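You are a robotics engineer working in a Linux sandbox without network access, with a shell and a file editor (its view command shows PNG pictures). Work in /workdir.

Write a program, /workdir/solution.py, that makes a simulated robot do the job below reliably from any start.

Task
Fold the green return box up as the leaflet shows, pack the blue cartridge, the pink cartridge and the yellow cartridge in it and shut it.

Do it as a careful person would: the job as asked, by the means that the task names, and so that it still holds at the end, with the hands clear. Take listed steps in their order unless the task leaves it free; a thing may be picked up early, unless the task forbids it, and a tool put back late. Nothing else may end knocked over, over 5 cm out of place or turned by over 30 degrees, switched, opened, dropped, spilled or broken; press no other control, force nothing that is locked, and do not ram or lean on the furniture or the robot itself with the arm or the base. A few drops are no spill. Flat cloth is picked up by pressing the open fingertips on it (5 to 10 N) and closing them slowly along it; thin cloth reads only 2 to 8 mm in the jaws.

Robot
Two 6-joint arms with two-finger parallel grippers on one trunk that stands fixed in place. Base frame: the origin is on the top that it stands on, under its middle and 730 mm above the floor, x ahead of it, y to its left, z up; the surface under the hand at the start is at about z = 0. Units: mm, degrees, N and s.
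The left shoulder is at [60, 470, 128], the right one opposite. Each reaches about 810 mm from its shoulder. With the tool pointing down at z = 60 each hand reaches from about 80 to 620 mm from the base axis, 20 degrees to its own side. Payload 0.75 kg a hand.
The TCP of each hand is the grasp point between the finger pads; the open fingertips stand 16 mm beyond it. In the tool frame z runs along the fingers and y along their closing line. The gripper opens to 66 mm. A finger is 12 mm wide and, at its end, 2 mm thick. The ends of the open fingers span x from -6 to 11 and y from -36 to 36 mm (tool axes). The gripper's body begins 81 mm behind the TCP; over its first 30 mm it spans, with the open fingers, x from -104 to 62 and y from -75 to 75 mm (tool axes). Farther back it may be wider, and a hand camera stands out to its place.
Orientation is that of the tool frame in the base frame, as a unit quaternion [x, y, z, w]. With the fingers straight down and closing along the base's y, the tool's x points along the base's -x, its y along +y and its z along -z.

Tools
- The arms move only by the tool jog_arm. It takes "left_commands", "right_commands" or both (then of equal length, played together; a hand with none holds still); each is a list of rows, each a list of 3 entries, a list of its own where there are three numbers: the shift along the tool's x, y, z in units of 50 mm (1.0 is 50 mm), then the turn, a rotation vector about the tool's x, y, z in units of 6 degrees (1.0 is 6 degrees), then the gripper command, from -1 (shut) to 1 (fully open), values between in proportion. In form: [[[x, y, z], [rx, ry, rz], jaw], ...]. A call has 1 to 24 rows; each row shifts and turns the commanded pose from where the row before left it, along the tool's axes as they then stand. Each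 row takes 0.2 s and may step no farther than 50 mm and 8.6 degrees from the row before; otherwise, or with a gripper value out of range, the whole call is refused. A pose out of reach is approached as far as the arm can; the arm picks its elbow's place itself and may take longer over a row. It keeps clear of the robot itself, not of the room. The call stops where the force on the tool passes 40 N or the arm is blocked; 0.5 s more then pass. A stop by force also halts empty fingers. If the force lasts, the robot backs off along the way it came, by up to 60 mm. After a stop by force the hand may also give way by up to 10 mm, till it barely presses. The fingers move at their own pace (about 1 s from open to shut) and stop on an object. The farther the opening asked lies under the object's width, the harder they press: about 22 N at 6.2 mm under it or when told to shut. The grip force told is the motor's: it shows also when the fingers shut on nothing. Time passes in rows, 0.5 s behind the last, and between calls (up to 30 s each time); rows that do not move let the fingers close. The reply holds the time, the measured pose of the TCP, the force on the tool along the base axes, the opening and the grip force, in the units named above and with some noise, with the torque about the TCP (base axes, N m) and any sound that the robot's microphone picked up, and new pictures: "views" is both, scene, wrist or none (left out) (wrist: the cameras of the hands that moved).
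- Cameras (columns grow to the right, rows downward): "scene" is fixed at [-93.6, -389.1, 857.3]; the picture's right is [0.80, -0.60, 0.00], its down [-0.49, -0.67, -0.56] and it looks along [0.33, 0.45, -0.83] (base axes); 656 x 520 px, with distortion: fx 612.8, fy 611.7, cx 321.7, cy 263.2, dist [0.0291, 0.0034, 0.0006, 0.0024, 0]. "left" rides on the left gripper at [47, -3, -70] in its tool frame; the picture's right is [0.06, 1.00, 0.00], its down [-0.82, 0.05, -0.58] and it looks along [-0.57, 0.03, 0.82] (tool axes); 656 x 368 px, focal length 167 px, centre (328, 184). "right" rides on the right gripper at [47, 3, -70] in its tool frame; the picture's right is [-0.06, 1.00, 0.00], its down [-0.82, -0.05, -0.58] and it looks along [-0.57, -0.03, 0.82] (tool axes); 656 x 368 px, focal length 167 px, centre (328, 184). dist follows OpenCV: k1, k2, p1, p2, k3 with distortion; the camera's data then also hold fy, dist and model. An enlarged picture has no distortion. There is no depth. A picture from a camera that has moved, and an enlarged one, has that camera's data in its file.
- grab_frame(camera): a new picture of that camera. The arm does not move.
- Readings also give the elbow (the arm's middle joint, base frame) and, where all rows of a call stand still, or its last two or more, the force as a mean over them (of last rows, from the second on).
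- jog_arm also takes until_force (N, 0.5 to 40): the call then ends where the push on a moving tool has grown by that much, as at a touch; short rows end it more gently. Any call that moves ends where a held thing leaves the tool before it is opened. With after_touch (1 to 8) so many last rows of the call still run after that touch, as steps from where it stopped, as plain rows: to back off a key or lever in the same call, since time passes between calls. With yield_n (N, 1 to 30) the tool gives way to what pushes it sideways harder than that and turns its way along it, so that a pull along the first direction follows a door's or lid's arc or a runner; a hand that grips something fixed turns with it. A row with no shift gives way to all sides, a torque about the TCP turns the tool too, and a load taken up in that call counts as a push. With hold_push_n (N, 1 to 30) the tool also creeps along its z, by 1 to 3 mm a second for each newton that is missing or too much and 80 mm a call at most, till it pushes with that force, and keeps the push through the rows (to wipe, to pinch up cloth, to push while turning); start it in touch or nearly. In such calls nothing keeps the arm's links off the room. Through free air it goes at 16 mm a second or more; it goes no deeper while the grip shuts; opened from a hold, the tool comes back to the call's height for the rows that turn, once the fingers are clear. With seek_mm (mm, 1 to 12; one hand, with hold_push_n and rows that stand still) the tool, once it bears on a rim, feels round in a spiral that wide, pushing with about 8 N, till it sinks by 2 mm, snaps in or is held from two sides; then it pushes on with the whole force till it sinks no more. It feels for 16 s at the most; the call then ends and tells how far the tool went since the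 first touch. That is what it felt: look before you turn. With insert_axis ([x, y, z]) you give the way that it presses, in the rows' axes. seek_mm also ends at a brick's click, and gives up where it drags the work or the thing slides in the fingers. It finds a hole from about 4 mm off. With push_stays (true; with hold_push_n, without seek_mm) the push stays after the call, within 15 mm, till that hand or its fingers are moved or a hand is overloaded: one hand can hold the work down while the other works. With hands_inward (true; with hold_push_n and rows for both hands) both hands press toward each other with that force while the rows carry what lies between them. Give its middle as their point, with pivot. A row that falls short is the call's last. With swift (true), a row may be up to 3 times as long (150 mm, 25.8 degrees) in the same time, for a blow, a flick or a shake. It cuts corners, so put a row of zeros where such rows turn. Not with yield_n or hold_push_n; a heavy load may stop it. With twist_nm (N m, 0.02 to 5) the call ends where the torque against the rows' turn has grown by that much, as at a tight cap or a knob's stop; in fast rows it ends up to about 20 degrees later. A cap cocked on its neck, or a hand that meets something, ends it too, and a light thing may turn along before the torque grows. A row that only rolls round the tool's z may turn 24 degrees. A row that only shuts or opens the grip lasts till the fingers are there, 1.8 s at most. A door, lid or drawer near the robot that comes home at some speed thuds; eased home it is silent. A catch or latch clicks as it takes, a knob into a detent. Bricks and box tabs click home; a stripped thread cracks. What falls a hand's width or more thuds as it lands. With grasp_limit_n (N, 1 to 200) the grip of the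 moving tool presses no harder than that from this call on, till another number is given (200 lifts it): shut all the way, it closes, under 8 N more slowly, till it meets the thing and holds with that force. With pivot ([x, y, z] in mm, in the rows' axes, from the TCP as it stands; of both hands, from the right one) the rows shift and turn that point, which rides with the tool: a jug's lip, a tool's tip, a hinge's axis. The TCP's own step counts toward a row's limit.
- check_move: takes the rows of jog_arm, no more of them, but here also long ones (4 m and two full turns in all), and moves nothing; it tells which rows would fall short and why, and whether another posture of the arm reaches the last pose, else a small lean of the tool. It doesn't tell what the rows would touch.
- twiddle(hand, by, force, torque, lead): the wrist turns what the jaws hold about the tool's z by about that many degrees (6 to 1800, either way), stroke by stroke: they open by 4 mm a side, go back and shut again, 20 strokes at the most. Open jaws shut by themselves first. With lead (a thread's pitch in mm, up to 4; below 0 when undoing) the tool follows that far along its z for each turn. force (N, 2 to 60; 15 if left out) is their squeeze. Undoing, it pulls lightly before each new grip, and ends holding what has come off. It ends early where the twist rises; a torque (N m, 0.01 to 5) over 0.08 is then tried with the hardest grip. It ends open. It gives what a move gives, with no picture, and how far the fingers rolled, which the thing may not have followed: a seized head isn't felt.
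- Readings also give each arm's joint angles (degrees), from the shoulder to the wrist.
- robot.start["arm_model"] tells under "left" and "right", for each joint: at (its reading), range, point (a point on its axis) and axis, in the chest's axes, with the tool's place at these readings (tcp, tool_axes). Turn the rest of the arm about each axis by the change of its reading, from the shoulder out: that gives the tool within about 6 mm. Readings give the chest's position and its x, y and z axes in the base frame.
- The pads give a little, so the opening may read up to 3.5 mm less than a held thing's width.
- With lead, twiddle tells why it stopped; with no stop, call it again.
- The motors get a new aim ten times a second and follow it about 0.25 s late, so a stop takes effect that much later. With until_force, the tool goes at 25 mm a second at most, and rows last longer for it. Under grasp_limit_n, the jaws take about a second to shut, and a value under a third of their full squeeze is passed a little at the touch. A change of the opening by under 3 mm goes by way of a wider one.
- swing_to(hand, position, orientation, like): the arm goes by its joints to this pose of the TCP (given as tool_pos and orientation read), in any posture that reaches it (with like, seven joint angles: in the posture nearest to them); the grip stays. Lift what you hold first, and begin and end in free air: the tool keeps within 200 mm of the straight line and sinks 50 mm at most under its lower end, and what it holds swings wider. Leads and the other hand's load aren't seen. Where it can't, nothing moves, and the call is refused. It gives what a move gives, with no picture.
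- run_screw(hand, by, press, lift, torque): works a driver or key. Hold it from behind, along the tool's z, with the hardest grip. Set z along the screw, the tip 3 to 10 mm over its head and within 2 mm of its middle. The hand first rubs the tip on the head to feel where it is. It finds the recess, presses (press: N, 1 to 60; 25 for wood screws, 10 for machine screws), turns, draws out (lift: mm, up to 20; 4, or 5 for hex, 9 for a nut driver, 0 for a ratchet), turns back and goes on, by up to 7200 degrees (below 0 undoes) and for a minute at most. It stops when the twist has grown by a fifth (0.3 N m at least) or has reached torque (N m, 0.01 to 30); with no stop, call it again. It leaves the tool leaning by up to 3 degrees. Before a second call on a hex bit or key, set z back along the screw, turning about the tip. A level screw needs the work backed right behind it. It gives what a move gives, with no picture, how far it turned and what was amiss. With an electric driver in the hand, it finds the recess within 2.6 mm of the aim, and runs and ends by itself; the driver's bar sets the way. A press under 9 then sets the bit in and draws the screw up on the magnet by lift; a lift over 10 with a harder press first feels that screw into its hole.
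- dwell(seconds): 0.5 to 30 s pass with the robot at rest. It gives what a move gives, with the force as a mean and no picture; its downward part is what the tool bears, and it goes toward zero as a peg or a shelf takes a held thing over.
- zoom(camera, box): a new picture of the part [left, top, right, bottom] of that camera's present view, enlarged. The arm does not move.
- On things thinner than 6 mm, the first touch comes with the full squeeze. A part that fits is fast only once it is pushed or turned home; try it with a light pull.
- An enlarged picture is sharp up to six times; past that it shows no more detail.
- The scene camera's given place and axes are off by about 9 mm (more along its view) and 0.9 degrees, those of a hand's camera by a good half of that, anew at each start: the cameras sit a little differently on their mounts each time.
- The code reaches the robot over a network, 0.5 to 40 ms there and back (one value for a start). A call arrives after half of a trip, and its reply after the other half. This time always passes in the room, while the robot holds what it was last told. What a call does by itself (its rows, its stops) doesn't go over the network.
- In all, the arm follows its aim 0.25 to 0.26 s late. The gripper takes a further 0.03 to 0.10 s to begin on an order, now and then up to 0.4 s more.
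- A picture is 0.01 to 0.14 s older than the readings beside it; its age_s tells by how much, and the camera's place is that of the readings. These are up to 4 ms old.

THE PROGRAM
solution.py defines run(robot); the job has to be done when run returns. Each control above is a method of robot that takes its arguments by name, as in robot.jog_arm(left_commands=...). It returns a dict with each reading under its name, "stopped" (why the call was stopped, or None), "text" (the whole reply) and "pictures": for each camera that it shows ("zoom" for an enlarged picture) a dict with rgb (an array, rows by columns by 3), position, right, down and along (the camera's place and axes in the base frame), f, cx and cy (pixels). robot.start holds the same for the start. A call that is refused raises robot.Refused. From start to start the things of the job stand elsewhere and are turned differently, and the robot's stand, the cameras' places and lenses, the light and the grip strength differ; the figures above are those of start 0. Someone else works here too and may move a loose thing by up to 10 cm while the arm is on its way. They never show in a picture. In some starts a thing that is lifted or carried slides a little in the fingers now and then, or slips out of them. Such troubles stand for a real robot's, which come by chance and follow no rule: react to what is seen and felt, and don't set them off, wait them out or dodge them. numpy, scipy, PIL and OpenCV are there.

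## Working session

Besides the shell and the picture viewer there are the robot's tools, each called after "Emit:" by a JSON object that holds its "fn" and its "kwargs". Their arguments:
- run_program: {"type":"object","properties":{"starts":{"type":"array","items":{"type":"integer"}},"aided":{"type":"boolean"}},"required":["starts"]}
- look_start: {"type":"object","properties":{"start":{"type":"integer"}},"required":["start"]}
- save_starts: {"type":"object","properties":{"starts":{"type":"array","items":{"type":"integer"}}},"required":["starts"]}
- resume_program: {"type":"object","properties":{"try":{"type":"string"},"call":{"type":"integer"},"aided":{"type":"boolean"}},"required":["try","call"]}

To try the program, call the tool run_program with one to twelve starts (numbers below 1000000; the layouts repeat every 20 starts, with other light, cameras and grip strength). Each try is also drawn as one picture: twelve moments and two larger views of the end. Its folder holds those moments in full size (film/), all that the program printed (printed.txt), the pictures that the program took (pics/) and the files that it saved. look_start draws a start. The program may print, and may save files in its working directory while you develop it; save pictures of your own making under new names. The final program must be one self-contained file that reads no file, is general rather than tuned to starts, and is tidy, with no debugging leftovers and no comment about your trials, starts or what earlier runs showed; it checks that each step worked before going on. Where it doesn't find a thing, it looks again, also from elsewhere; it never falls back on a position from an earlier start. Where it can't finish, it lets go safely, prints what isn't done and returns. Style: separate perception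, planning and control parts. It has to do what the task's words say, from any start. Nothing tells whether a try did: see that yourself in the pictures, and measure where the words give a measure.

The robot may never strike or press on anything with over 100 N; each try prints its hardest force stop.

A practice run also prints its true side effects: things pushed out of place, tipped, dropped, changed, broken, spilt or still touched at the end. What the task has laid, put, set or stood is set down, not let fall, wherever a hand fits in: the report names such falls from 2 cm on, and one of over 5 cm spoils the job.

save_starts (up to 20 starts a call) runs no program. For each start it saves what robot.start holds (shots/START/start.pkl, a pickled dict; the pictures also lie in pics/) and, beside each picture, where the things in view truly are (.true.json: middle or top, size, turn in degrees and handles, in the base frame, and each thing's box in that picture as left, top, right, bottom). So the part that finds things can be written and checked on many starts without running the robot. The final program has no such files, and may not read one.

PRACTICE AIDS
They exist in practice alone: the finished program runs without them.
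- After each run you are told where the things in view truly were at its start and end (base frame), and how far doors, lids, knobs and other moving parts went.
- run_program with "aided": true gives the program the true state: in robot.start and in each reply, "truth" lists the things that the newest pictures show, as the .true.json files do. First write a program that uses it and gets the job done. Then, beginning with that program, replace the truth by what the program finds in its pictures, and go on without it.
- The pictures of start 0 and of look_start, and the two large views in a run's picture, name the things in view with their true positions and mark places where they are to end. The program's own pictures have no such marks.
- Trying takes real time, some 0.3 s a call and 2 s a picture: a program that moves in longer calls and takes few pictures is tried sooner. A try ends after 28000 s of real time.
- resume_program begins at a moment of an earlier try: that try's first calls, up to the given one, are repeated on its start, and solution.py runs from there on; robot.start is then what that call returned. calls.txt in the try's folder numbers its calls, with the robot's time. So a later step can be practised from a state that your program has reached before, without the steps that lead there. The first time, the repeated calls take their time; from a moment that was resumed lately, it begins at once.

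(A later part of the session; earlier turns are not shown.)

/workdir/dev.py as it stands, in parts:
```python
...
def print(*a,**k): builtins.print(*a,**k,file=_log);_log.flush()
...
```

```bash
cd /workdir; cat src/4plan.py
```

```text
# ---------------------------------------------------------------- planning

# A stroke is what one hand ('front' or 'rear', the lid's side) is about to do: its opening, and its main poses in
# the box's frame, the first of them in free air, as a function of which way round (+1, -1) the gripper is held.
Stroke = namedtuple('Stroke', 'role opening poses flips', defaults=[(1, -1)])
FRONT_HINGE, BACK_HINGE = PANELS['front'].hinge, PANELS['back'].hinge
WALL, LID, RIM = PANELS['front'].width, PANELS['lid'].width, 61.0


def prying(name, flip, spot, angle, opening):
    """The jaws span a flat panel, with the inner fingertip on `spot` and the outer one raised by `angle`."""
    out = PANELS[name].out
    return tool(spot, out * sind(angle) - UP * cosd(angle), flip * out, (2.5, -flip * opening / 2, 16))


def pry_spot(name):
    return PANELS[name].hinge * (1, 1, 0) - 3 * PANELS[name].out


def pry_stroke(name):
    opening = min(66, PANELS[name].width + 8.5)
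    return Stroke('front' if name == 'inner' else 'rear', opening, lambda flip: [
        prying(name, flip, pry_spot(name) + UP * z, angle, opening) for z, angle in ((70, 0), (8, -6), (3, 40))])


def hold_stroke(role, x, y):
    """Two fingertips hold the card down."""
    side = 1 if role == 'front' else -1
    return Stroke(role, 50, lambda flip: [tool((x, y, z), lean(0, 35 * side), -side * X, (11, 0, 16))
                                          for z in (100, CARD)], (1,))


def pin_stroke(role, y, height, tilt):
    """The shut fingers hold the card down, leaning out of the other hand's way."""
    return Stroke(role, 0, lambda flip: [tool((0, y, z), lean(0, tilt), flip * Y)
                                         for z in (max(120, height + 60), height)])


def fold_grip(name):
    """How far the hand leans outward while it folds this panel, and its opening."""
    return (10, 66) if name in SIDES else (15, 30) if name in WINGS else (25, 30)


def folding(name, flip, first, angle, out=0.0, up=0.0):
    """The outer finger bears on a panel that stood at `first` degrees and has been brought to `angle`."""
    panel, (tilt, opening) = PANELS[name], fold_grip(name)
    bite = min(13, panel.width * sind(first) - 2)
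    radial, normal = panel.out * cosd(angle) + UP * sind(angle), UP * cosd(angle) - panel.out * sind(angle)
    if angle < 90 - tilt:
        point, spot = radial * (panel.width - 2) - 1.5 * normal, (2.5, (opening / 2 + 1) * flip, 16 - bite)
    else:
        point, spot = radial * (panel.width - 2 - bite) - 2 * normal, (2.5, opening / 2 * flip, 16)
    return tool(panel.hinge + point + panel.out * out + UP * up, -UP * cosd(tilt) - panel.out * sind(tilt),
                flip * panel.out, spot)


def fold_stroke(name, first=17.0):
    return Stroke('rear', fold_grip(name)[1], lambda flip: [
        folding(name, flip, first, first, 13, 75), folding(name, flip, first, first, 13), folding(name, flip, first, 140)])


def fold_holder(name):
    x = -20 * PANELS[name].out[0]
    return hold_stroke('front', x, -48 if name in SIDES else 128)


def ear_pinch(name, flip, side_angle, angle, height=44.0):
    """The fingers reach over an ear's upper edge."""
    ear, out = PANELS[name], PANELS[PANELS[name].parent].out
    upward, inward = out * cosd(side_angle) + UP * sind(side_angle), UP * cosd(side_angle) - out * sind(side_angle)
    radial, across = (ear.out * cosd(a) + inward * sind(a) for a in (angle, np.clip(angle, 3, 157)))
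    return tool(ear.hinge + upward * height + 40 * radial, -upward, flip * np.cross(across, upward))


def ear_stroke(name, side_angle=88.0, first=-15.0):
    return Stroke('rear' if 'back' in name else 'front', 34, lambda flip: [
        ear_pinch(name, flip, side_angle, first, 100),
        *(ear_pinch(name, flip, side_angle, angle) for angle in np.linspace(first, 165, 5))])


def ear_holder(name):
    return hold_stroke('front', 0, -110) if 'back' in name else hold_stroke('rear', 0, 120)


def forward(angle):
    """The direction of a panel of the front wall that stands at this angle, and its inner face's normal."""
    return np.array([0, -cosd(angle), sind(angle)]), np.array([0, sind(angle), cosd(angle)])


def on_front(angle, radius, outside=0.0):
    radial, normal = forward(angle)
    return FRONT_HINGE + radial * radius - normal * outside


def front_edge(wall, inner):
    """The free edge of the inner wall."""
    return on_front(wall, WALL) + PANELS['top'].width * forward(wall + inner / 4)[0] + \
        PANELS['inner'].width * forward(wall + inner)[0] - 1.5 * forward(wall + inner)[1]


def scooping(flip, point, tilt, opening):
    """The fingers come from the front, leaning by `tilt`, with the lower (outer) fingertip on `point`."""
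    return tool(point, lean(0, tilt), flip * Y, (2.5, -flip * opening / 2, 16))


def braking(flip, wall, angle):
    """The fingers pinch the inner wall's crease and point back along `angle`."""
    radial, normal = forward(angle)
    return tool(on_front(wall, WALL + 0.3), -radial, flip * normal)


def brake_entry(inner):
    radial, normal = forward(45)
    return front_edge(0, inner) - 10 * radial - 4 * normal


def brake_stroke(inner=19.0):
    return Stroke('front', 40, lambda flip: [
        scooping(flip, brake_entry(inner) + (0, -25, 70), 45, 40), scooping(flip, brake_entry(inner) - 25 * Y, 45, 40),
        braking(flip, 20, 60), braking(flip, 8, 112)])


def cupping(flip, angle, height, radius=45.0):
    """One fingertip backs the upright front wall while the other turns the inner wall over; also the opening."""
    outer = np.array([0, -63, height])
    span = np.array([0, -55 + radius * sind(angle) - 1.5 * cosd(angle), RIM + radius * cosd(angle) + 1.5 * sind(angle)]) \
        - outer
    opening = min(66, np.linalg.norm(span))
    return tool(outer, np.cross(span, X), flip * span, (2.5, -flip * opening / 2, 16)), opening


CUP = Stroke('front', 44, lambda flip: [
    scooping(flip, (0, -175, 110), 30, 44), scooping(flip, (0, -175, 30), 56, 44), scooping(flip, (0, -150, 14), 56, 44),
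    cupping(flip, 105, 35, 42)[0], scooping(flip, (0, -63, 8), 0, 28)])
LOCK = Stroke('front', 0, lambda flip: [tool((0, -56, z), -UP, flip * X) for z in (110, RIM)])
FLOOR_PIN = pin_stroke('rear', 38, CARD, -40)
RIM_PIN = pin_stroke('front', -51, RIM, 55)


def backward(angle):
    """The direction of a panel of the lid's chain that stands at this angle, and its outer face's normal."""
    return np.array([0, cosd(angle), sind(angle)]), np.array([0, sind(angle), -cosd(angle)])


def on_lid(back, lid, radius=LID):
    return BACK_HINGE + WALL * backward(back)[0] + radius * backward(back + lid)[0]


def flap_pinch(flip, flap, back, radius=32.0):
    """The fingers reach over the flap's edge while the lid is lifted by it."""
    radial, normal = backward(min(114, 0.9 * back + flap))
    return tool(on_lid(back, 0.15 * back) + radial * radius, -radial, flip * normal)


def lift_stroke(flap=67.0):
    return Stroke('rear', 26, lambda flip: [flap_pinch(flip, flap, 0, 90), flap_pinch(flip, flap, 0),
                                            flap_pinch(flip, flap, 52)])


def lid_pushing(flip, back, lid, out=0.0, up=0.0):
    """The shut fingers push the lid from behind: with their flank on its end while it is low, then with their tips."""
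    slope = back + lid
    along, normal = lean(0, -np.interp(slope, (120, 180), (48, 30))), backward(slope)[1]
    if slope < 62:
        return tool(on_lid(back, lid) + 1.5 * normal + (0, out, up), along, flip * Y, (2.5, 7 * flip, 1))
    return tool(on_lid(back, lid, 75) + 2 * normal + (0, out, up), along, flip * Y)


def push_stroke(back=20.0, lid=-2.0):
    return Stroke('rear', 0, lambda flip: [lid_pushing(flip, back, lid, 36, 60), lid_pushing(flip, back, lid, 34, -4),
                                           lid_pushing(flip, 90, 18), lid_pushing(flip, 90, 90)])


def tucked_flap(lid):
    """The flap's angle at which its edge hangs just inside the front wall."""
    return 180 - lid - np.degrees(np.arcsin((on_lid(90, lid)[1] + 44) / PANELS['flap'].width))


def tucking(flip, lid, flap, out=0.0, below=10.0):
    """A fingertip leads the flap's edge, staying above the front wall."""
    _, y, z = on_lid(90, lid) + PANELS['flap'].width * backward(90 + lid + flap)[0]
    height = max(RIM + 1.5, z - below)
    return tool((0, y - 2 - out + 0.35 * max(0, z - height) - 0.4 * max(0, lid - 69), height), lean(0, 45), flip * Y)


STROKES = {
    'sides': [make(name) for name in SIDES for make in (pry_stroke, fold_stroke, fold_holder)],
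    'ears': [make(name) for name in EARS for make in (ear_stroke, ear_holder)],
    'roll': [pry_stroke('inner'), FLOOR_PIN, brake_stroke(), CUP, LOCK],
    'lid': [make(name) for name in ('flap', *WINGS) for make in (pry_stroke, fold_stroke, fold_holder)] +
           [RIM_PIN, lift_stroke(), push_stroke()],
}


def stroke_spheres(place, stroke):
    return np.concatenate([hand_spheres(place @ M, stroke.opening) for flip in stroke.flips for M in stroke.poses(flip)])


def clearance(arm, poses, opening, obstacles):
    """How clear of the obstacles the arm keeps at these poses (very negative if out of reach), and its joints."""
    path = arm.chain.along(poses, margin=6)
    if path is None:
        return -1000.0, None
    return gap(np.concatenate([arm.chain.spheres(q, opening) for q in path]), obstacles), path


def choose_grip(arm, options, opening, room, others):
    """Of the options (key: poses), the key whose poses are in reach and best clear of the room and the other arm."""
    def merit(key):
        clear, path = clearance(arm, options[key], opening, room.furniture())
        if path is None:
            return clear
        hands = np.array([hand_spheres(M, opening) for M in options[key]])
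        cameras = hands[:, :len(CAMERAS)].reshape(-1, 4)
        return min(clear, 20) + 0.5 * min(gap(cameras, room.box.spheres()), 10) + \
            0.7 * min(gap(hands.reshape(-1, 4), others), 15) - 1.2 * np.abs(np.array(path)[:, 5]).max()

    merits = {key: merit(key) for key in options}
    best = max(merits, key=merits.get)
    if merits[best] < -500:
        raise Trouble(f'the {arm.hand} arm cannot reach there')
    return best


def room_at(place, strokes, roles, room, enough=20.0):
    """The least clearance that the box and the strokes have with the box at this place, `enough` at most."""
    furniture = room.furniture()
    least = min(enough, gap(room.box.moved(place).spheres(), np.r_[room.sheet(), room.MAST]) + 8)
    for stroke in strokes:
        best = -1000.0
        for flip in stroke.flips:
            if best < least:
                poses = [place @ M for M in stroke.poses(flip)]
                best = max(best, clearance(roles[stroke.role], poses, stroke.opening, furniture)[0])
        least = min(least, best)
        if least < -30:
            break
    return least


def choose_stage(wished, strokes, roles, room):
    """The place for the box, as near the one wished as may be, that gives the strokes room."""
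    offsets = sorted(product(range(-90, 46, 15), range(-120, 121, 30), (0, -12, 12)),
                     key=lambda offset: np.linalg.norm(np.multiply(offset, (1, 0.6, 3))))
    best = (-np.inf, wished)
    for x, y, yaw in offsets:
        place = shift(x, y) @ wished @ turn(UP, yaw)
        cost = 0.04 * np.linalg.norm((x, 0.6 * y, 3 * yaw))
        if 20 - cost <= best[0]:
            break
        best = max(best, (room_at(place, strokes, roles, room) - cost, place), key=lambda option: option[0])
    return best[1]


def slide_path(room, goal):
    """Places that take the box toward the goal without pushing it against the leaflet."""
    sheet = room.sheet()
    needed = min(8, gap(room.box.spheres(), sheet) - 1)

    def path(back):
        via = shift(-back) @ room.box.pose
        count = int(max(apart(via, goal)[0] / 20, apart(via, goal)[1] / 5)) + 2
        places = [room.box.pose] + [between(via, goal, s) for s in np.linspace(0, 1, count)]
        clear = [gap(room.box.moved(place).spheres(), sheet) >= needed for place in places] + [False]
        return places[:clear.index(False)]

    return min((path(back) for back in (0, 20, 40, 60)), key=lambda places: round(sum(apart(places[-1], goal))))


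def poking(arm, point):
    """The shut fingers stand on a point (base frame), leaning the more the farther it lies from the shoulder."""
    out = (point - arm.chain.shoulder) * (1, 1, 0)
    tilt = np.interp(np.linalg.norm(out), (450, 720), (0, 35))
    return tool(point, unit(out) * sind(tilt) - UP * cosd(tilt), np.cross(UP, out))


def drag_stroke(role, arm, y, places):
    """A fingertip on the box's middle line takes the box through these places."""
    poses = [inverse(places[0]) @ poking(arm, apply(place, (0, y, CARD))) for place in places]
    return Stroke(role, 0, lambda flip: [shift(z=95) @ poses[0], *poses], (1,))


def plan_drag(room, roles, goal):
    """The places through which the box is dragged next, and the strokes that do it; none if there is no way.
    One fingertip can only shift the box; it takes both hands to turn it."""
    furniture, box = room.furniture(), room.box

    def track(role, y, places):
        """The arm's spheres at the places, as far as it gets."""
        arm, found = roles[role], []
        for place in places:
            M = poking(arm, apply(place, (0, y, CARD)))
            clear, path = clearance(arm, [M, shift(z=95) @ M], 0, furniture)
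            card = box.moved(place).spheres()
            if clear < 10 or gap(hand_spheres(M, 0), card[card[:, 2] > 12]) < 0:
                break
            found.append(arm.chain.spheres(path[0], 0))
        return found

    line = np.array([(0, y) for y in (0, 90, -90, 175, -150)], float)
    spots = line[placed(box.frames(), BLANK.panel_at(line), line)[:, 2] < 4, 1]
    options = []
    if apart(box.pose, goal)[1] > 5:
        places = slide_path(room, goal)
        tracks = {(role, y): track(role, y, places) for role in roles for y in spots}
        for front, rear in product(spots, spots):
            clear = [gap(*both) > 15 for both in zip(tracks['front', front], tracks['rear', rear])] + [False]
            if rear - front > 170 and clear.index(False) > 2:
                options.append((clear.index(False) / len(places) + 0.5 + 1e-4 * (rear - front),
                                places[:clear.index(False)], {'front': front, 'rear': rear}))
    if apart(box.pose, goal)[0] > 12:
        places = slide_path(room, planar(*goal[:2, 3], yaw_of(box.pose)))
        for role, y in product(roles, spots):
            count = len(track(role, y, places))
            if count > 2:
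                far = np.linalg.norm(apply(box.pose, (0, y, 0)) - roles[role].chain.shoulder)
                options.append((0.9 * count / len(places) - 1e-5 * (far + 2 * abs(y)), places[:count], {role: y}))
    _, places, contacts = max(options, key=lambda option: option[0], default=(0, [], {}))
    return places, [drag_stroke(role, roles[role], y, places) for role, y in contacts.items()]


def tow_stroke(role, places):
    """The jaws reach over the finished front wall and take the box through these places."""
    def poses(flip):
        way = [inverse(places[0]) @ place @ tool((0, -58, 38), -UP, flip * Y) for place in places]
        return [shift(z=70) @ way[0], *way, shift(z=70) @ way[-1]]
    return Stroke(role, 32, poses)


def plan_route(arm, goal, opening, obstacles):
    """Joint angles by which the arm gets to the joint angles `goal` through free air."""
    chain, start = arm.chain, arm.q + arm.offsets

    def room_for(q):
        parts = chain.spheres(q, opening)
        if arm.load:
            parts = np.r_[parts, spheres(apply(chain.forward(q), [(-18, 0, 10), (22, 0, 10)]), 22)]
        return min(gap(parts, obstacles), (parts[:, 2] - parts[:, 3]).min() + 5)

    def detours(q):
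        M = chain.forward(q)
        targets = [shift(z=50) @ M, shift(z=120) @ M, M @ shift(z=-70), shift(z=100) @ M @ shift(z=-70),
                   tool((*M[:2, 3], 260), -UP, M[:3, 1])]
        return [[]] + [path for path in (chain.along([target], q) for target in targets) if path]

    def length(route):
        return np.abs(np.diff(route, axis=0)[:, :5]).sum()

    def least_room(route):
        return min(room_for(q) for a, b in zip(route, route[1:])
                   for q in np.linspace(a, b, int(np.abs((b - a) / (1, 1, 1, 2, 2, 3)).max() / 0.03) + 2))

    needed = min(18, room_for(start) - 2, room_for(goal) - 2)
    routes = sorted(([start, *first, *last, goal] for first, last in product(detours(start), detours(goal))), key=length)
    routes += [[start, *first, arm.home(), *last, goal] for first, last in product(detours(start)[:3], detours(goal)[:3])]
    best = (-np.inf, None)
    for route in routes:
        best = max(best, (least_room(route), route), key=lambda option: option[0])
        if best[0] >= needed:
            break
    if best[0] < min(needed, 4) - 4:
        raise Trouble(f'the {arm.hand} arm finds no free way')
    return best[1][1:]


VIEWS = [(10, 0, 0, 270, 0), (25, 0, 90, 280, 60), (25, 0, -90, 280, -60), (15, 25, 45, 240, -80), (15, -25, -45, 240, 80),
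         (40, 0, 0, 300, 0), (35, 25, -130, 260, 40), (35, -25, 130, 260, -40), (0, 0, -60, 200, -110)]


def viewpoint(arm, target, view, obstacles):
    """A pose from which the hand's camera sees the target, or None. A view gives the tool's lean outward and
    sideways, its roll and the camera's distance."""
    outward, sideways, roll, distance = view[:4]
    radial = unit((target - arm.chain.shoulder) * (1, 1, 0))
    side = np.cross(UP, radial)
    for more in (0, 12, -12, 24, -24, 36):
        along = np.tan(np.radians(min(outward + more, 60))) * radial + np.tan(np.radians(sideways)) * side - UP
        M = tool(target, along, side * cosd(roll) + radial * sind(roll), (47 - 0.16 * distance, 0, distance - 70))
        if clearance(arm, [M], 66, obstacles)[0] > 35:
            return M
    return None


def grasping(flip, pitch):
    """The jaws span a cartridge's width, leaning along it by `pitch`."""
    return tool((0, 0, 6.5), lean(pitch, 0), flip * Y)


def setting_down(place, grip, tilt=0.0):
    """The hand's poses over and at the place, where the cartridge stands on one edge if it is tilted."""
    low = shift(z=20 * abs(sind(tilt))) @ turn(place[:3, 0], tilt, place[:3, 3]) @ place @ grip
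    return [low @ shift(z=-85), low]


def parking_places(room, colour, kept_free):
    """Where a cartridge is out of the way: first the places beside the strip in which the box is worked on."""
    cartridge, obstacles = room.cartridges[colour], np.r_[room.furniture(), room.box.spheres(), kept_free]
    options = [cartridge._replace(pose=planar(x, y, yaw)) for x, y, yaw in
               product(range(35, 500, 35), range(-455, 400, 35), (0, 90))]
    options = [option.pose for option in options if gap(option.spheres(), room.sheet()) > 40 and
               gap(option.spheres(), room.loose(but=colour)) > 24 and gap(option.spheres(), obstacles) > 22]
    return sorted(options, key=lambda place: apart(place, cartridge.pose)[0] + 600 * (place[0, 3] < 400) +
                  600 * (50 < place[0, 3] < 370))
```

```bash
cd /workdir; ls runs | grep 066; for s in 0 2 5; do echo == $s; grep -n -A14 'brake' runs/066_start${s}_*/log.txt runs/066_start${s}/log.txt 2>/dev/null | cut -d: -f3- | cut -c1-220 | head -40; done
```

```text
066_start0
066_start1
066_start10
066_start11
066_start15
066_start2
066_start3
066_start4
066_start5
066_start6
066_start8
066_start9
== 0
#595 brake 3.9 [-2.7  1.1 -5.1] T[218 60 10] FW10 WT79 IW26 RS86 RBE93 RFE85 LS85 LBE99 LFE86
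runs/066_start0/log.txt-83-#602   look3 516/256 d[4.5 -3.6 -0.3] FW9/11 WT55/47 IW13/18
runs/066_start0/log.txt-84-#610 raised [-4.1  2.6 -0.5] T[218 60 10] FW87 WT67 IW24 RS86 RBE93 LS85 LBE99

1350<follow:1359<move:1374<go:1449<cup:1834
runs/066_start0/log.txt-87-#629   look2 670/264 d[4.9 -2.9 -1.1] FW67/50 WT72/56 IW28/24
runs/066_start0/log.txt-88-#634   look3 876/480 d[5.2 -2.9 -1.1] FW67/50 WT71/56
runs/066_start0/log.txt-89-#640   look3 545/464 d[5.0 -3.1 -1.1] FW69/50 WT74/56 IW30/24
runs/066_start0/log.txt-90-#656 raised [-0.5  1.6  0.2] T[214 76 11] WT65 IW25 RBE92 LBE99
runs/066_start0/log.txt-91-#664 cupped 23.9 [ 3.4 -2.3 -0.5] T[213 79 11] WT97 IW64 RBE92 LBE99
runs/066_start0/log.txt-92-#671 squeezed 8.5 [1.  2.7 1.3] T[214 76 11] WT71 IW109 RBE92 LBE98
runs/066_start0/log.txt-93-#674 CK4 roll the front wall over the ears clock 1064 real 1812 T[214 75 11] WT78 IW101 RBE92 LBE98
runs/066_start0/log.txt-94-#678   look3 493/143 d[6.1 -2.4 -0.6] 

runs/066_start0/log.txt-96-#689 lock [62.7 62.7] 2 T[214 75 11] RBE92 LBE98
== 2
#664 brake 2.9 [-3.5 -1.8 -4.9] T[221 73 10] FW10 WT84 IW22 RS87 RBE94 RFE88 LS82 LBE93 LFE94
runs/066_start2/log.txt-91-#671   look3 497/179 d[-8.2 0.1 -0.3] FW14/12 WT52/49 IW14/17
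runs/066_start2/log.txt-92-#680 raised [-4.5  2.8  0.8] T[221 72 10] FW86 WT67 IW24 RS87 RBE94 LS84 LBE93 LFE107

1350<follow:1359<move:1374<go:1449<cup:1834
runs/066_start2/log.txt-95-#699   look2 418/382 d[-7.7 -15.7 0.7] FW77/50 WT74/52 IW18/21
runs/066_start2/log.txt-96-#704   look3 593/568 d[-9.1 -6.5 0.6] FW70/50 WT75/52
runs/066_start2/log.txt-97-#709   look3 618/397 d[-8.6 -0.5 0.5] FW60/50 WT75/52
runs/066_start2/log.txt-98-#728 raised [-3.6  1.7 -0. ] T[219 99 10] FW88 WT64 IW24 RBE94 LBE93

1350<follow:1359<move:1374<go:1449<cup:1834
runs/066_start2/log.txt-101-#747   look2 404/453 d[-8.6 -12.5 0.0] FW67/51 WT79/56 IW37/32
runs/066_start2/log.txt-102-#752   look3 730/457 d[-8.8 -1.7 0.2] WT75/56
runs/066_start2/log.txt-103-#757   look3 622/341 d[-8.2 -0.9 0.3] WT73/56 IW40/32 LFE96/90
runs/066_start2/log.txt-104-#774 raised [-2.8  2.  -0.1] T[214 115 11] WT57 IW32 RBE93 LBE92
== 5
#619 brake 2.3 [-1.2  2.3 -3.4] T[222 59 4] FW9 WT96 IW12 RBE92 RFE88 LS87 LBE103 LFE87
runs/066_start5/log.txt-83-#626   look3 566/221 d[2.5 1.7 0.6] FW12/12 WT52/56 IW16/14
runs/066_start5/log.txt-84-#634 raised [-0.9  3.5  1.6] T[222 60 4] WT68 IW22 RBE92 LS87 LBE103 LFE93

1350<follow:1359<move:1374<go:1449<cup:1834
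runs/066_start5/log.txt-87-#652   look2 430/504 d[2.4 -6.2 0.5] FW77/50 WT72/57 IW25/25
runs/066_start5/log.txt-88-#656   look3 831/464 d[1.8 1.2 0.2] FW71/50 WT71/57
runs/066_start5/log.txt-89-#662   look3 706/486 d[2.3 1.4 0.2] FW70/50 WT71/57
runs/066_start5/log.txt-90-#681 raised [-4.6  3.3 -3.7] T[222 79 4] WT59 IW25 RBE92 LBE102
runs/066_start5/log.txt-91-#689 cupped 24.7 [-1.9 -3.2 -4.3] T[218 85 4] WT94 IW64 RBE93 LBE102

1350<settle:1401<cup:1838<roll_front:2037<attempt:1964
runs/066_start5/log.txt-94-#704   look2 0/1650 NOFIT d[40.5 617.3 18.7] FW100/87 WT76/69 IW48/78
1504<inspect:1519<attempt:1963
runs/066_start5/log.txt-96-#708 STOPPED roll the front wall over the ears the box does not show as expected
```

```bash
cd /workdir; for s in 2 5; do echo == $s; grep -a -n -A14 -E '^--(680|689) ' runs/066_start$s/texts.txt | cut -c1-330 | head -24; done; grep -a -n -E '^ *(68[0-9]|69[0-3])\b' runs/066_start2/calls.txt | cut -c1-200
```

```text
== 2
680:--680 jog_arm stops so far: 1, the hardest at 45 N
681---681 jog_arm stops so far: 1, the hardest at 45 N
682---682 jog_arm stops so far: 1, the hardest at 45 N
683---683 jog_arm stops so far: 1, the hardest at 45 N
684---684 jog_arm stops so far: 1, the hardest at 45 N
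685---685 jog_arm stops so far: 1, the hardest at 45 N
686---686 jog_arm stops so far: 1, the hardest at 45 N / stopped in row 3 (right hand): the held thing left the tool; the commanded pose is now the measured one
687---687 jog_arm stops so far: 1, the hardest at 45 N
688---688 jog_arm stops so far: 1, the hardest at 45 N
689:--689 jog_arm stops so far: 1, the hardest at 45 N
690---690 jog_arm stops so far: 1, the hardest at 45 N
691---691 jog_arm stops so far: 1, the hardest at 45 N
692---692 jog_arm stops so far: 1, the hardest at 45 N
693---693 jog_arm stops so far: 1, the hardest at 45 N
694---694 jog_arm stops so far: 1, the hardest at 45 N
695---695 jog_arm stops so far: 1, the hardest at 45 N
696---696 jog_arm stops so far: 1, the hardest at 45 N
697---697 zoom 2.66 times; it has an f, cx and cy of its own
698---698 grab_frame taken
699---699 grab_frame taken
700---700 jog_arm stops so far: 1, the hardest at 45 N
701---701 jog_arm stops so far: 1, the hardest at 45 N
702---702 zoom 2.61 times; it has an f, cx and cy of its own
703---703 grab_frame taken
== 5
680:--680 jog_arm 
681---681 jog_arm 
682---682 jog_arm 
683---683 jog_arm 
684---684 jog_arm 
685---685 jog_arm 
686---686 jog_arm 
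687---687 jog_arm 
688---688 jog_arm 
689:--689 jog_arm 
690---690 jog_arm 
691---691 jog_arm 
692---692 jog_arm stopped in row 2 (right hand): the held thing left the tool; the commanded pose is now the measured one
693---693 jog_arm 
694---694 jog_arm 
695---695 jog_arm 
696---696 jog_arm 
697---697 jog_arm 
698---698 jog_arm 
699---699 jog_arm 
700---700 jog_arm 
701---701 jog_arm 
702---702 zoom 2.68 times; it has an f, cx and cy of its own
703---703 grab_frame taken
680:680 1062.6 s jog_arm
681:681 1064.5 s jog_arm
682:682 1065.6 s jog_arm
683:683 1066.5 s jog_arm
684:684 1068.1 s jog_arm
685:685 1069.3 s jog_arm
686:686 1070.5 s jog_arm
687:687 1072.2 s jog_arm
688:688 1073.7 s jog_arm
689:689 1075.8 s jog_arm
690:690 1077.0 s jog_arm
691:691 1077.9 s jog_arm
692:692 1080.1 s jog_arm
693:693 1082.5 s jog_arm
```

```bash
cd /workdir; grep -a -h -B1 -A1 'left the tool' runs/066_start*/log.txt | grep -a -v '^--' | cut -c1-200 | head -70; grep -a -l 'left the tool' runs/0[3-6]*/log.txt | cut -d/ -f2 | tr '\n' ' '
```

```text
#610 raised [-4.1  2.6 -0.5] T[218 60 10] FW87 WT67 IW24 RS86 RBE93 LS85 LBE99
#617   ! stopped in row 3 (right hand): the held thing left the tool; the commanded pose is now the measured one []
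#617 TROUBLE stopped in row 3 (right hand): the held thing left the tool; the commanded pose is now the measured one send:1350<follow:1359<move:1374<go:1449<cup:1834
#629   look2 670/264 d[4.9 -2.9 -1.1] FW67/50 WT72/56 IW28/24
#559 raised [-5.6  2.8  0.1] T[210 33 -1] WT68 IW22 RS88 RBE92 LBE92
#565   ! stopped in row 3 (right hand): the held thing left the tool; the commanded pose is now the measured one []
#565 TROUBLE stopped in row 3 (right hand): the held thing left the tool; the commanded pose is now the measured one send:1350<follow:1359<move:1374<go:1449<cup:1834
#577   look2 652/269 d[6.6 0.4 0.3] FW60/50 WT72/56 IW36/18
#601 raised [-6.2  2.2 -0.1] T[200 86 11] FW87 WT72 IW18 RS88 RBE93 LS88 LBE92
#607   ! stopped in row 3 (right hand): the held thing left the tool; the commanded pose is now the measured one []
#607 TROUBLE stopped in row 3 (right hand): the held thing left the tool; the commanded pose is now the measured one send:1350<follow:1359<move:1374<go:1449<cup:1834
#619   look2 618/264 d[2.9 -3.8 -0.4] FW50/50 WT73/57 IW30/16
#643 raised [-2.5  1.6  0.9] T[197 105 11] WT70 IW18 RBE93 LBE92
#651   ! stopped in row 2 (right hand): the held thing left the tool; the commanded pose is now the measured one []
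#651 TROUBLE stopped in row 2 (right hand): the held thing left the tool; the commanded pose is now the measured one send:1350<follow:1359<move:1374<go:1449<cup:1834
#663   look2 691/284 d[3.5 -3.0 -0.3] FW50/51 WT74/58 IW14/31
#543 raised [-3.2  1.  -0.8] T[255 55 4] WT65 IW24 RS87 RBE92 RFE92 LS87 LBE92 LFE93
#550   ! stopped in row 3 (right hand): the held thing left the tool; the commanded pose is now the measured one []
#550 TROUBLE stopped in row 3 (right hand): the held thing left the tool; the commanded pose is now the measured one send:1350<follow:1359<move:1374<go:1449<cup:1834
#562   look2 680/239 d[-4.0 2.0 -0.1] FW34/50 WT73/57 IW27/25
#586 raised [-0.9  2.4 -1.2] T[253 75 5] WT62 IW26 RBE92 LBE92
#592   ! stopped in row 3 (right hand): the held thing left the tool; the commanded pose is now the measured one []
#592 TROUBLE stopped in row 3 (right hand): the held thing left the tool; the commanded pose is now the measured one send:1350<follow:1359<move:1374<go:1449<cup:1834
#605   look2 745/230 d[-4.5 2.5 0.2] FW49/51 WT74/57 IW16/33
#634 raised [-5.7  1.5 -2.1] T[250 93 5] WT57 IW33 RBE92 LBE92
#640   ! stopped in row 3 (right hand): the held thing left the tool; the commanded pose is now the measured one []
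#640 TROUBLE stopped in row 3 (right hand): the held thing left the tool; the commanded pose is now the measured one send:1350<follow:1359<move:1374<go:1449<cup:1834
#649 STOPPED roll the front wall over the ears stopped in row 3 (right hand): the held thing left the tool; the commanded pose is now the measured one
#597 raised [-2.7  1.3 -0.4] T[191 -29 8] WT63 IW24 RS88 LS88 LBE92
#603   ! stopped in row 3 (right hand): the held thing left the tool; the commanded pose is now the measured one []
#603 TROUBLE stopped in row 3 (right hand): the held thing left the tool; the commanded pose is now the measured one send:1350<follow:1359<move:1374<go:1449<cup:1834
#616   look2 547/337 d[-6.7 1.4 -0.3] FW55/49 WT75/55 IW16/19
#640 raised [-2.4  2.5  2.8] T[189 -7 9] WT69 IW22 RBE92 LBE92
#647   ! stopped in row 3 (right hand): the held thing left the tool; the commanded pose is now the measured one []
#647 TROUBLE stopped in row 3 (right hand): the held thing left the tool; the commanded pose is now the measured one send:1350<follow:1359<move:1374<go:1449<cup:1834
#659   look2 522/303 d[-7.2 2.2 -0.3] FW51/51 WT76/57 IW51/25
#686 raised [-2.1  2.2  0.3] T[188 8 9] WT62 IW26 RBE92
#692   ! stopped in row 3 (right hand): the held thing left the tool; the commanded pose is now the measured one []
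#692 TROUBLE stopped in row 3 (right hand): the held thing left the tool; the commanded pose is now the measured one send:1350<follow:1359<move:1374<go:1449<cup:1834
#700 STOPPED roll the front wall over the ears stopped in row 3 (right hand): the held thing left the tool; the commanded pose is now the measured one
#680 raised [-4.5  2.8  0.8] T[221 72 10] FW86 WT67 IW24 RS87 RBE94 LS84 LBE93 LFE107
#686   ! stopped in row 3 (right hand): the held thing left the tool; the commanded pose is now the measured one []
#686 TROUBLE stopped in row 3 (right hand): the held thing left the tool; the commanded pose is now the measured one send:1350<follow:1359<move:1374<go:1449<cup:1834
#699   look2 418/382 d[-7.7 -15.7 0.7] FW77/50 WT74/52 IW18/21
#728 raised [-3.6  1.7 -0. ] T[219 99 10] FW88 WT64 IW24 RBE94 LBE93
#736   ! stopped in row 3 (right hand): the held thing left the tool; the commanded pose is now the measured one []
#736 TROUBLE stopped in row 3 (right hand): the held thing left the tool; the commanded pose is now the measured one send:1350<follow:1359<move:1374<go:1449<cup:1834
#747   look2 404/453 d[-8.6 -12.5 0.0] FW67/51 WT79/56 IW37/32
#774 raised [-2.8  2.  -0.1] T[214 115 11] WT57 IW32 RBE93 LBE92
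#780   ! stopped in row 3 (right hand): the held thing left the tool; the commanded pose is now the measured one []
#780 TROUBLE stopped in row 3 (right hand): the held thing left the tool; the commanded pose is now the measured one send:1350<follow:1359<move:1374<go:1449<cup:1834
#788 STOPPED roll the front wall over the ears stopped in row 3 (right hand): the held thing left the tool; the commanded pose is now the measured one
#530 raised [-2.8  1.3 -1.8] T[229 65 -4] WT63 IW21 RS87 RBE92 LS84 LBE92 LFE98
#537   ! stopped in row 3 (right hand): the held thing left the tool; the commanded pose is now the measured one []
#537 TROUBLE stopped in row 3 (right hand): the held thing left the tool; the commanded pose is now the measured one send:1350<follow:1359<move:1374<go:1449<cup:1834
#548   look2 664/352 d[2.7 -2.9 0.1] FW66/50 WT69/56 IW32/22
#585 cupped 25.0 [-2.7 -1.1 -5.2] T[230 82 -4] WT97 IW58 RBE92 LBE92
#586   ! stopped in row 1 (right hand): the held thing left the tool; the commanded pose is now the measured one []
#586 TROUBLE stopped in row 1 (right hand): the held thing left the tool; the commanded pose is now the measured one send:1350<follow:1359<move:1374<go:1449<cup:1836
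#597   look2 398/551 d[3.0 -10.2 -0.1] FW64/51 WT69/57 IW14/31
#627 raised [-4.2  3.2  0.8] T[231 98 -4] FW88 WT58 IW32 RBE92 LS88 LBE92
#633   ! stopped in row 3 (right hand): the held thing left the tool; the commanded pose is now the measured one []
#633 TROUBLE stopped in row 3 (right hand): the held thing left the tool; the commanded pose is now the measured one send:1350<follow:1359<move:1374<go:1449<cup:1834
#641 STOPPED roll the front wall over the ears stopped in row 3 (right hand): the held thing left the tool; the commanded pose is now the measured one
#531 raised [-1.9  0.2 -3.7] T[235 55 -4] WT61 IW21 RS88 RBE93 LS88 LBE93
#537   ! stopped in row 3 (right hand): the held thing left the tool; the commanded pose is now the measured one []
#537 TROUBLE stopped in row 3 (right hand): the held thing left the tool; the commanded pose is now the measured one send:1350<follow:1359<move:1374<go:1449<cup:1834
#550   look2 680/275 d[0.3 1.6 1.3] FW61/50 WT72/53 IW32/19
#576 raised [-1.   0.5 -1.1] T[240 94 -5] WT64 IW21 RBE93 LBE93
#583   ! stopped in row 3 (right hand): the held thing left the tool; the commanded pose is now the measured one []
038_start13 064_start1 066_start0 066_start1 066_start10 066_start11 066_start15 066_start2 066_start3 066_start4 066_start5 066_start9 
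```

```bash
cd /workdir; grep -a -l 'left the tool' runs/*/*.txt | cut -d/ -f2,3 | tr '\n' ' '; echo; grep -a -c cupped runs/0[3-6]*/log.txt | grep -v ':0' | cut -d/ -f2,3 | tr '\n' ' '; echo
```

```text
038_start13/log.txt 064_start1/log.txt 064_start1/texts.txt 066_start0/log.txt 066_start0/texts.txt 066_start1/log.txt 066_start1/texts.txt 066_start10/log.txt 066_start10/texts.txt 066_start11/log.txt 066_start11/printed.txt 066_start11/texts.txt 066_start15/log.txt 066_start15/printed.txt 066_start15/texts.txt 066_start2/log.txt 066_start2/printed.txt 066_start2/texts.txt 066_start3/log.txt 066_start3/printed.txt 066_start3/texts.txt 066_start4/log.txt 066_start4/printed.txt 066_start4/texts.txt 066_start5/log.txt 066_start5/texts.txt 066_start9/log.txt 066_start9/printed.txt 066_start9/texts.txt 
035_start13/log.txt:1 036_start13/log.txt:1 037_start13/log.txt:1 038_start13/log.txt:1 041_start13/log.txt:1 042_start13/log.txt:1 043_start13/log.txt:1 064_start1/log.txt:2 064_start13/log.txt:1 066_start0/log.txt:1 066_start1/log.txt:1 066_start10/log.txt:1 066_start3/log.txt:1 066_start5/log.txt:1 066_start6/log.txt:1 
```

```bash
cd /workdir; cp solution.py sol066.py; cat > solution.py <<'E'
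import numpy as np
def run(robot):
    def show(t,r): print(t,r['left_tool_pos'],r['right_tool_pos'],r['right_gripper_width'],r.get('stopped'))
    Z=[[0,0,0],[0,0,0],1]
    show('start',robot.start)
    show('up',robot.jog_arm(left_commands=[[[-0.6,0,0],[0,0,0],1]]*4+[[[0,0,0.4],[0,0,0],1]]+[Z]*2,right_commands=[[[-0.6,0,0],[0,0,0],1]]*4+[[[0,0,0.4],[0,0,0],1]]+[Z]*2))
    show('zero',robot.jog_arm(right_commands=[Z]*2))
    for k in range(2):
        show('stop',robot.jog_arm(right_commands=[[[0,0.3*(-1)**k,0],[0,0,0],1]]*4,until_force=0.5))
        show('zero',robot.jog_arm(right_commands=[Z]*2))
        show('zeroL',robot.jog_arm(left_commands=[Z]*2))
        show('dwell',robot.dwell(seconds=1))
E
grep -a -B3 -A3 'TROUBLE' runs/066_start{0,10}/log.txt | grep -a -B3 -A3 drag | cut -c1-220 | head -30; echo; cat runs/066_start8/log.txt | cut -c1-200
```

```text
runs/066_start0/log.txt-#33   look2 467/166 d[7.3 -1.8 -0.7] 
runs/066_start0/log.txt-#42   look3 585/278 d[9.5 -0.8 -0.5] 
runs/066_start0/log.txt-#50   ! stopped in row 5 (left hand): the force on the tool passed its limit at 40 N (the readings are from after the stop); the commanded pose is now the measured one []
runs/066_start0/log.txt:#50 TROUBLE stopped in row 5 (left hand): the force on the tool passed its limit at 40 N (the readings are from after the stop); the commanded pose is now the measured one send:1350<follow:1359<mo
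runs/066_start0/log.txt-#62   look2 600/25 d[8.5 -2.5 -0.8] 
runs/066_start0/log.txt-#67   look2 455/193 d[7.6 -2.8 -1.0] 
runs/066_start0/log.txt-#76   look3 608/266 d[9.4 -0.8 -0.8] 
--
runs/066_start10/log.txt-#80   look2 431/93 d[4.6 -4.0 0.2] 
runs/066_start10/log.txt-#92   look3 485/217 d[4.5 -3.8 0.0] 
runs/066_start10/log.txt-#100   ! stopped in row 5 (left hand): the force on the tool passed its limit at 40 N (the readings are from after the stop); the commanded pose is now the measured one []
runs/066_start10/log.txt:#100 TROUBLE stopped in row 5 (left hand): the force on the tool passed its limit at 40 N (the readings are from after the stop); the commanded pose is now the measured one send:1350<follow:1359<
runs/066_start10/log.txt-#112   look2 485/13 d[5.1 -3.4 -0.2] 
runs/066_start10/log.txt-#117   look2 415/126 d[4.7 -3.4 -0.4] 
runs/066_start10/log.txt-#126   look3 459/254 d[4.6 -3.3 -0.6] 

#0   cart blue 1.3 [ 304. -100.] 16.0 d [ 3.1 -1.5] -1.8
#0   cart pink 1.1 [  97. -127.] 16.0 d [-3.3  0.3] 0.1
#0   cart yellow 1.1 [ 486. -165.] 16.0 d [ 4.6 -7.9] -0.6
#3   cart blue none
#3   cart blue none
#3   cart pink 0.9 [  97. -126.] 16.0 d [-3.1  0.9] -0.3
#3   cart yellow 3.0 [ 482. -166.] 16.0 d [ 1.  -9.4] 2.5
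#33 calib True s- l284 l340 l330 l196 l253 r315 r319 r338 r346 r282 s- [0.4 0.3 0.4 0.4 0.3 3.4 0.3 0.3 0.3 0.4] [0. 0. 0. 0. 0. 0.] [ 1.  -0.4 -0.1 -1.8 -2.1 -0.8  1.5  2.9  4.3 -0.2 -0.1 -0.1] [-1.5
#34   cart blue none
#34   cart blue none
#34   cart pink 0.9 [  97. -126.] 16.0 d [-3.   0.6] -0.3
#34   cart yellow 3.6 [ 479. -171.] 16.0 d [ -1.9 -13.9] 1.7
#34 CK0 find the things clock 68 real 106 T[297 162 -6] 
#36   cart blue 0.6 [308. -98.] 16.0 d [7.3 1.3] -0.8
#55   cart blue 0.8 [ 420. -105.] 16.0 d [ 6.6 -2.3] -1.2
#59   look2 373/260 d[3.0 3.1 -0.3] 
#70   look3 414/450 d[4.8 3.8 -0.5] 
#76 drag [230.  85.] -0.0 [1.4 0.2 1.1] [2.7 1.4 0.3] T[238 94 -2] 
#86   look3 477/368 d[5.9 -0.2 -0.1] 
#91   look2 27/604 NOFIT d[11.1 -50.9 -3.5] 
#91 TROUBLE the box does not show as expected look:827<look:1504<approach:1484<hold:1685<drag:1595
#99   look2 306/387 d[7.0 -1.2 -0.3] 
#103   look2 9/644 NOFIT d[14.0 -58.4 -1.3] 
#103 TROUBLE the box does not show as expected look:827<look:1504<approach:1484<hold:1685<drag:1595
#111   look2 305/389 d[6.7 -1.3 -0.2] 
#115   look2 54/594 NOFIT d[8.1 -51.7 -0.3] 
#115 TROUBLE the box does not show as expected look:827<look:1504<approach:1484<hold:1685<drag:1595
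#119 STOPPED lay the blank ready the box does not show as expected
```

Emit:
{"fn": "run_program", "kwargs": {"starts": [0], "aided": true}}

```text
start 0: the program ran to its end; ended at 12 s after 10 calls; force stops 0; side effects: none; picture: runs/067_start0/film.png
truly, at the start (base frame, mm): green return box middle [179.0, 153.0, 2.0], turned 6.0 degrees; blue cartridge middle [410.0, -207.0, 8.0], turned 98.0 degrees; green return box inside top [178.0, 155.0, 3.0], turned 6.0 degrees; pink cartridge middle [358.0, -98.0, 8.0], turned -127.0 degrees; yellow cartridge middle [194.0, -164.0, 8.0], turned 111.0 degrees; green return box right side middle [289.0, 165.0, 2.0], turned to -0.0 degrees (shut 90.0, open 0.0); green return box right front ear middle [298.0, 78.0, 2.0], turned to -0.0 degrees (shut 90.0, open 0.0); green return box right back ear middle [280.0, 252.0, 2.0], turned to 0.0 degrees (shut 90.0, open 0.0); leaflet middle [550.0, 201.0, 133.0], turned -88.0 degrees; green return box front wall middle [188.0, 63.0, 2.0], turned to -0.0 degrees (shut 90.0, open 0.0); green return box wall top middle [191.0, 31.0, 2.0], turned to -0.0 degrees (shut 90.0, open 0.0); green return box back wall middle [169.0, 244.0, 2.0], turned to -0.0 degrees (shut 90.0, open 0.0); green return box inner wall middle [195.0, -1.0, 2.0], turned to -0.0 degrees (shut 90.0, open 0.0); green return box right lid wing middle [257.0, 342.0, 2.0], turned to 0.0 degrees (shut 90.0, open 0.0); green return box lid middle [160.0, 329.0, 2.0], turned to -0.0 degrees (shut 90.0, open 0.0); green return box left side middle [69.0, 142.0, 2.0], turned to -0.0 degrees (shut 90.0, open 0.0)
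truly, at the end (base frame, mm): green return box middle [179.0, 153.0, 2.0], turned 6.0 degrees; blue cartridge middle [410.0, -207.0, 8.0], turned 98.0 degrees; green return box inside top [178.0, 155.0, 3.0], turned 6.0 degrees; pink cartridge middle [358.0, -98.0, 8.0], turned -127.0 degrees; yellow cartridge middle [194.0, -164.0, 8.0], turned 111.0 degrees; leaflet middle [550.0, 201.0, 133.0], turned -88.0 degrees; green return box right side middle [289.0, 165.0, 2.0], turned to -0.0 degrees (shut 90.0, open 0.0); green return box right front ear middle [298.0, 78.0, 2.0], turned to -0.0 degrees (shut 90.0, open 0.0); green return box right back ear middle [280.0, 252.0, 2.0], turned to 0.0 degrees (shut 90.0, open 0.0); green return box front wall middle [188.0, 63.0, 2.0], turned to -0.0 degrees (shut 90.0, open 0.0); green return box right lid wing middle [257.0, 342.0, 2.0], turned to 0.0 degrees (shut 90.0, open 0.0); green return box wall top middle [191.0, 31.0, 2.0], turned to -0.0 degrees (shut 90.0, open 0.0); green return box inner wall middle [195.0, -1.0, 2.0], turned to -0.0 degrees (shut 90.0, open 0.0); green return box back wall middle [169.0, 244.0, 2.0], turned to -0.0 degrees (shut 90.0, open 0.0); green return box lid middle [160.0, 329.0, 2.0], turned to -0.0 degrees (shut 90.0, open 0.0); green return box left side middle [69.0, 142.0, 2.0], turned to -0.0 degrees (shut 90.0, open 0.0)
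truly, parts that move: green return box right side turns from 90 (shut) to 0 (open) degrees: -0 at the start, -0 to -0 on the way, -0 at the end; green return box right front ear turns from 90 (shut) to 0 (open) degrees: -0 at the start, -0 to -0 on the way, -0 at the end; green return box right back ear turns from 90 (shut) to 0 (open) degrees: 0 at the start, 0 to 0 on the way, 0 at the end; green return box front wall turns from 90 (shut) to 0 (open) degrees: -0 at the start, -0 to -0 on the way, -0 at the end; green return box wall top turns from 90 (shut) to 0 (open) degrees: -0 at the start, -0 to -0 on the way, -0 at the end; green return box back wall turns from 90 (shut) to 0 (open) degrees: -0 at the start, -0 to -0 on the way, -0 at the end; green return box inner wall turns from 90 (shut) to 0 (open) degrees: -0 at the start, -0 to -0 on the way, -0 at the end; green return box right lid wing turns from 90 (shut) to 0 (open) degrees: 0 at the start, 0 to 0 on the way, 0 at the end
start [318.3, 153.6, 257.3] [312.3, -163.7, 248.3] 66.4 None
up [438.2, 150.4, 235.2] [431.4, -162.5, 230.4] 66.4 None
zero [438.2, 150.4, 235.1] [431.4, -162.5, 229.5] 66.4 None
stop [438.2, 150.5, 235.0] [432.7, -161.5, 227.1] 66.4 stopped in row 1 (right hand): the force on the tool changed by as much as was asked; the commanded pose now lies on the row's line, as far along as the tool got
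zero [438.2, 150.5, 234.9] [432.7, -161.5, 227.0] 66.4 None
zeroL [438.1, 150.5, 234.8] [432.6, -161.6, 227.0] 66.4 None
dwell [438.1, 150.5, 234.8] [432.5, -161.6, 227.0] 66.4 None
stop [438.1, 150.5, 234.7] [432.3, -161.9, 224.5] 66.4 stopped in row 1 (right hand): the force on the tool changed by as much as was asked; the commanded pose now lies on the row's line, as far along as the tool got
zero [438.1, 150.6, 234.7] [431.9, -162.2, 224.7] 66.4 None
zeroL [438.0, 150.6, 234.7] [431.9, -162.1, 224.9] 66.4 None
dwell [437.8, 150.6, 234.5] [432.0, -162.0, 224.9] 66.4 None
```

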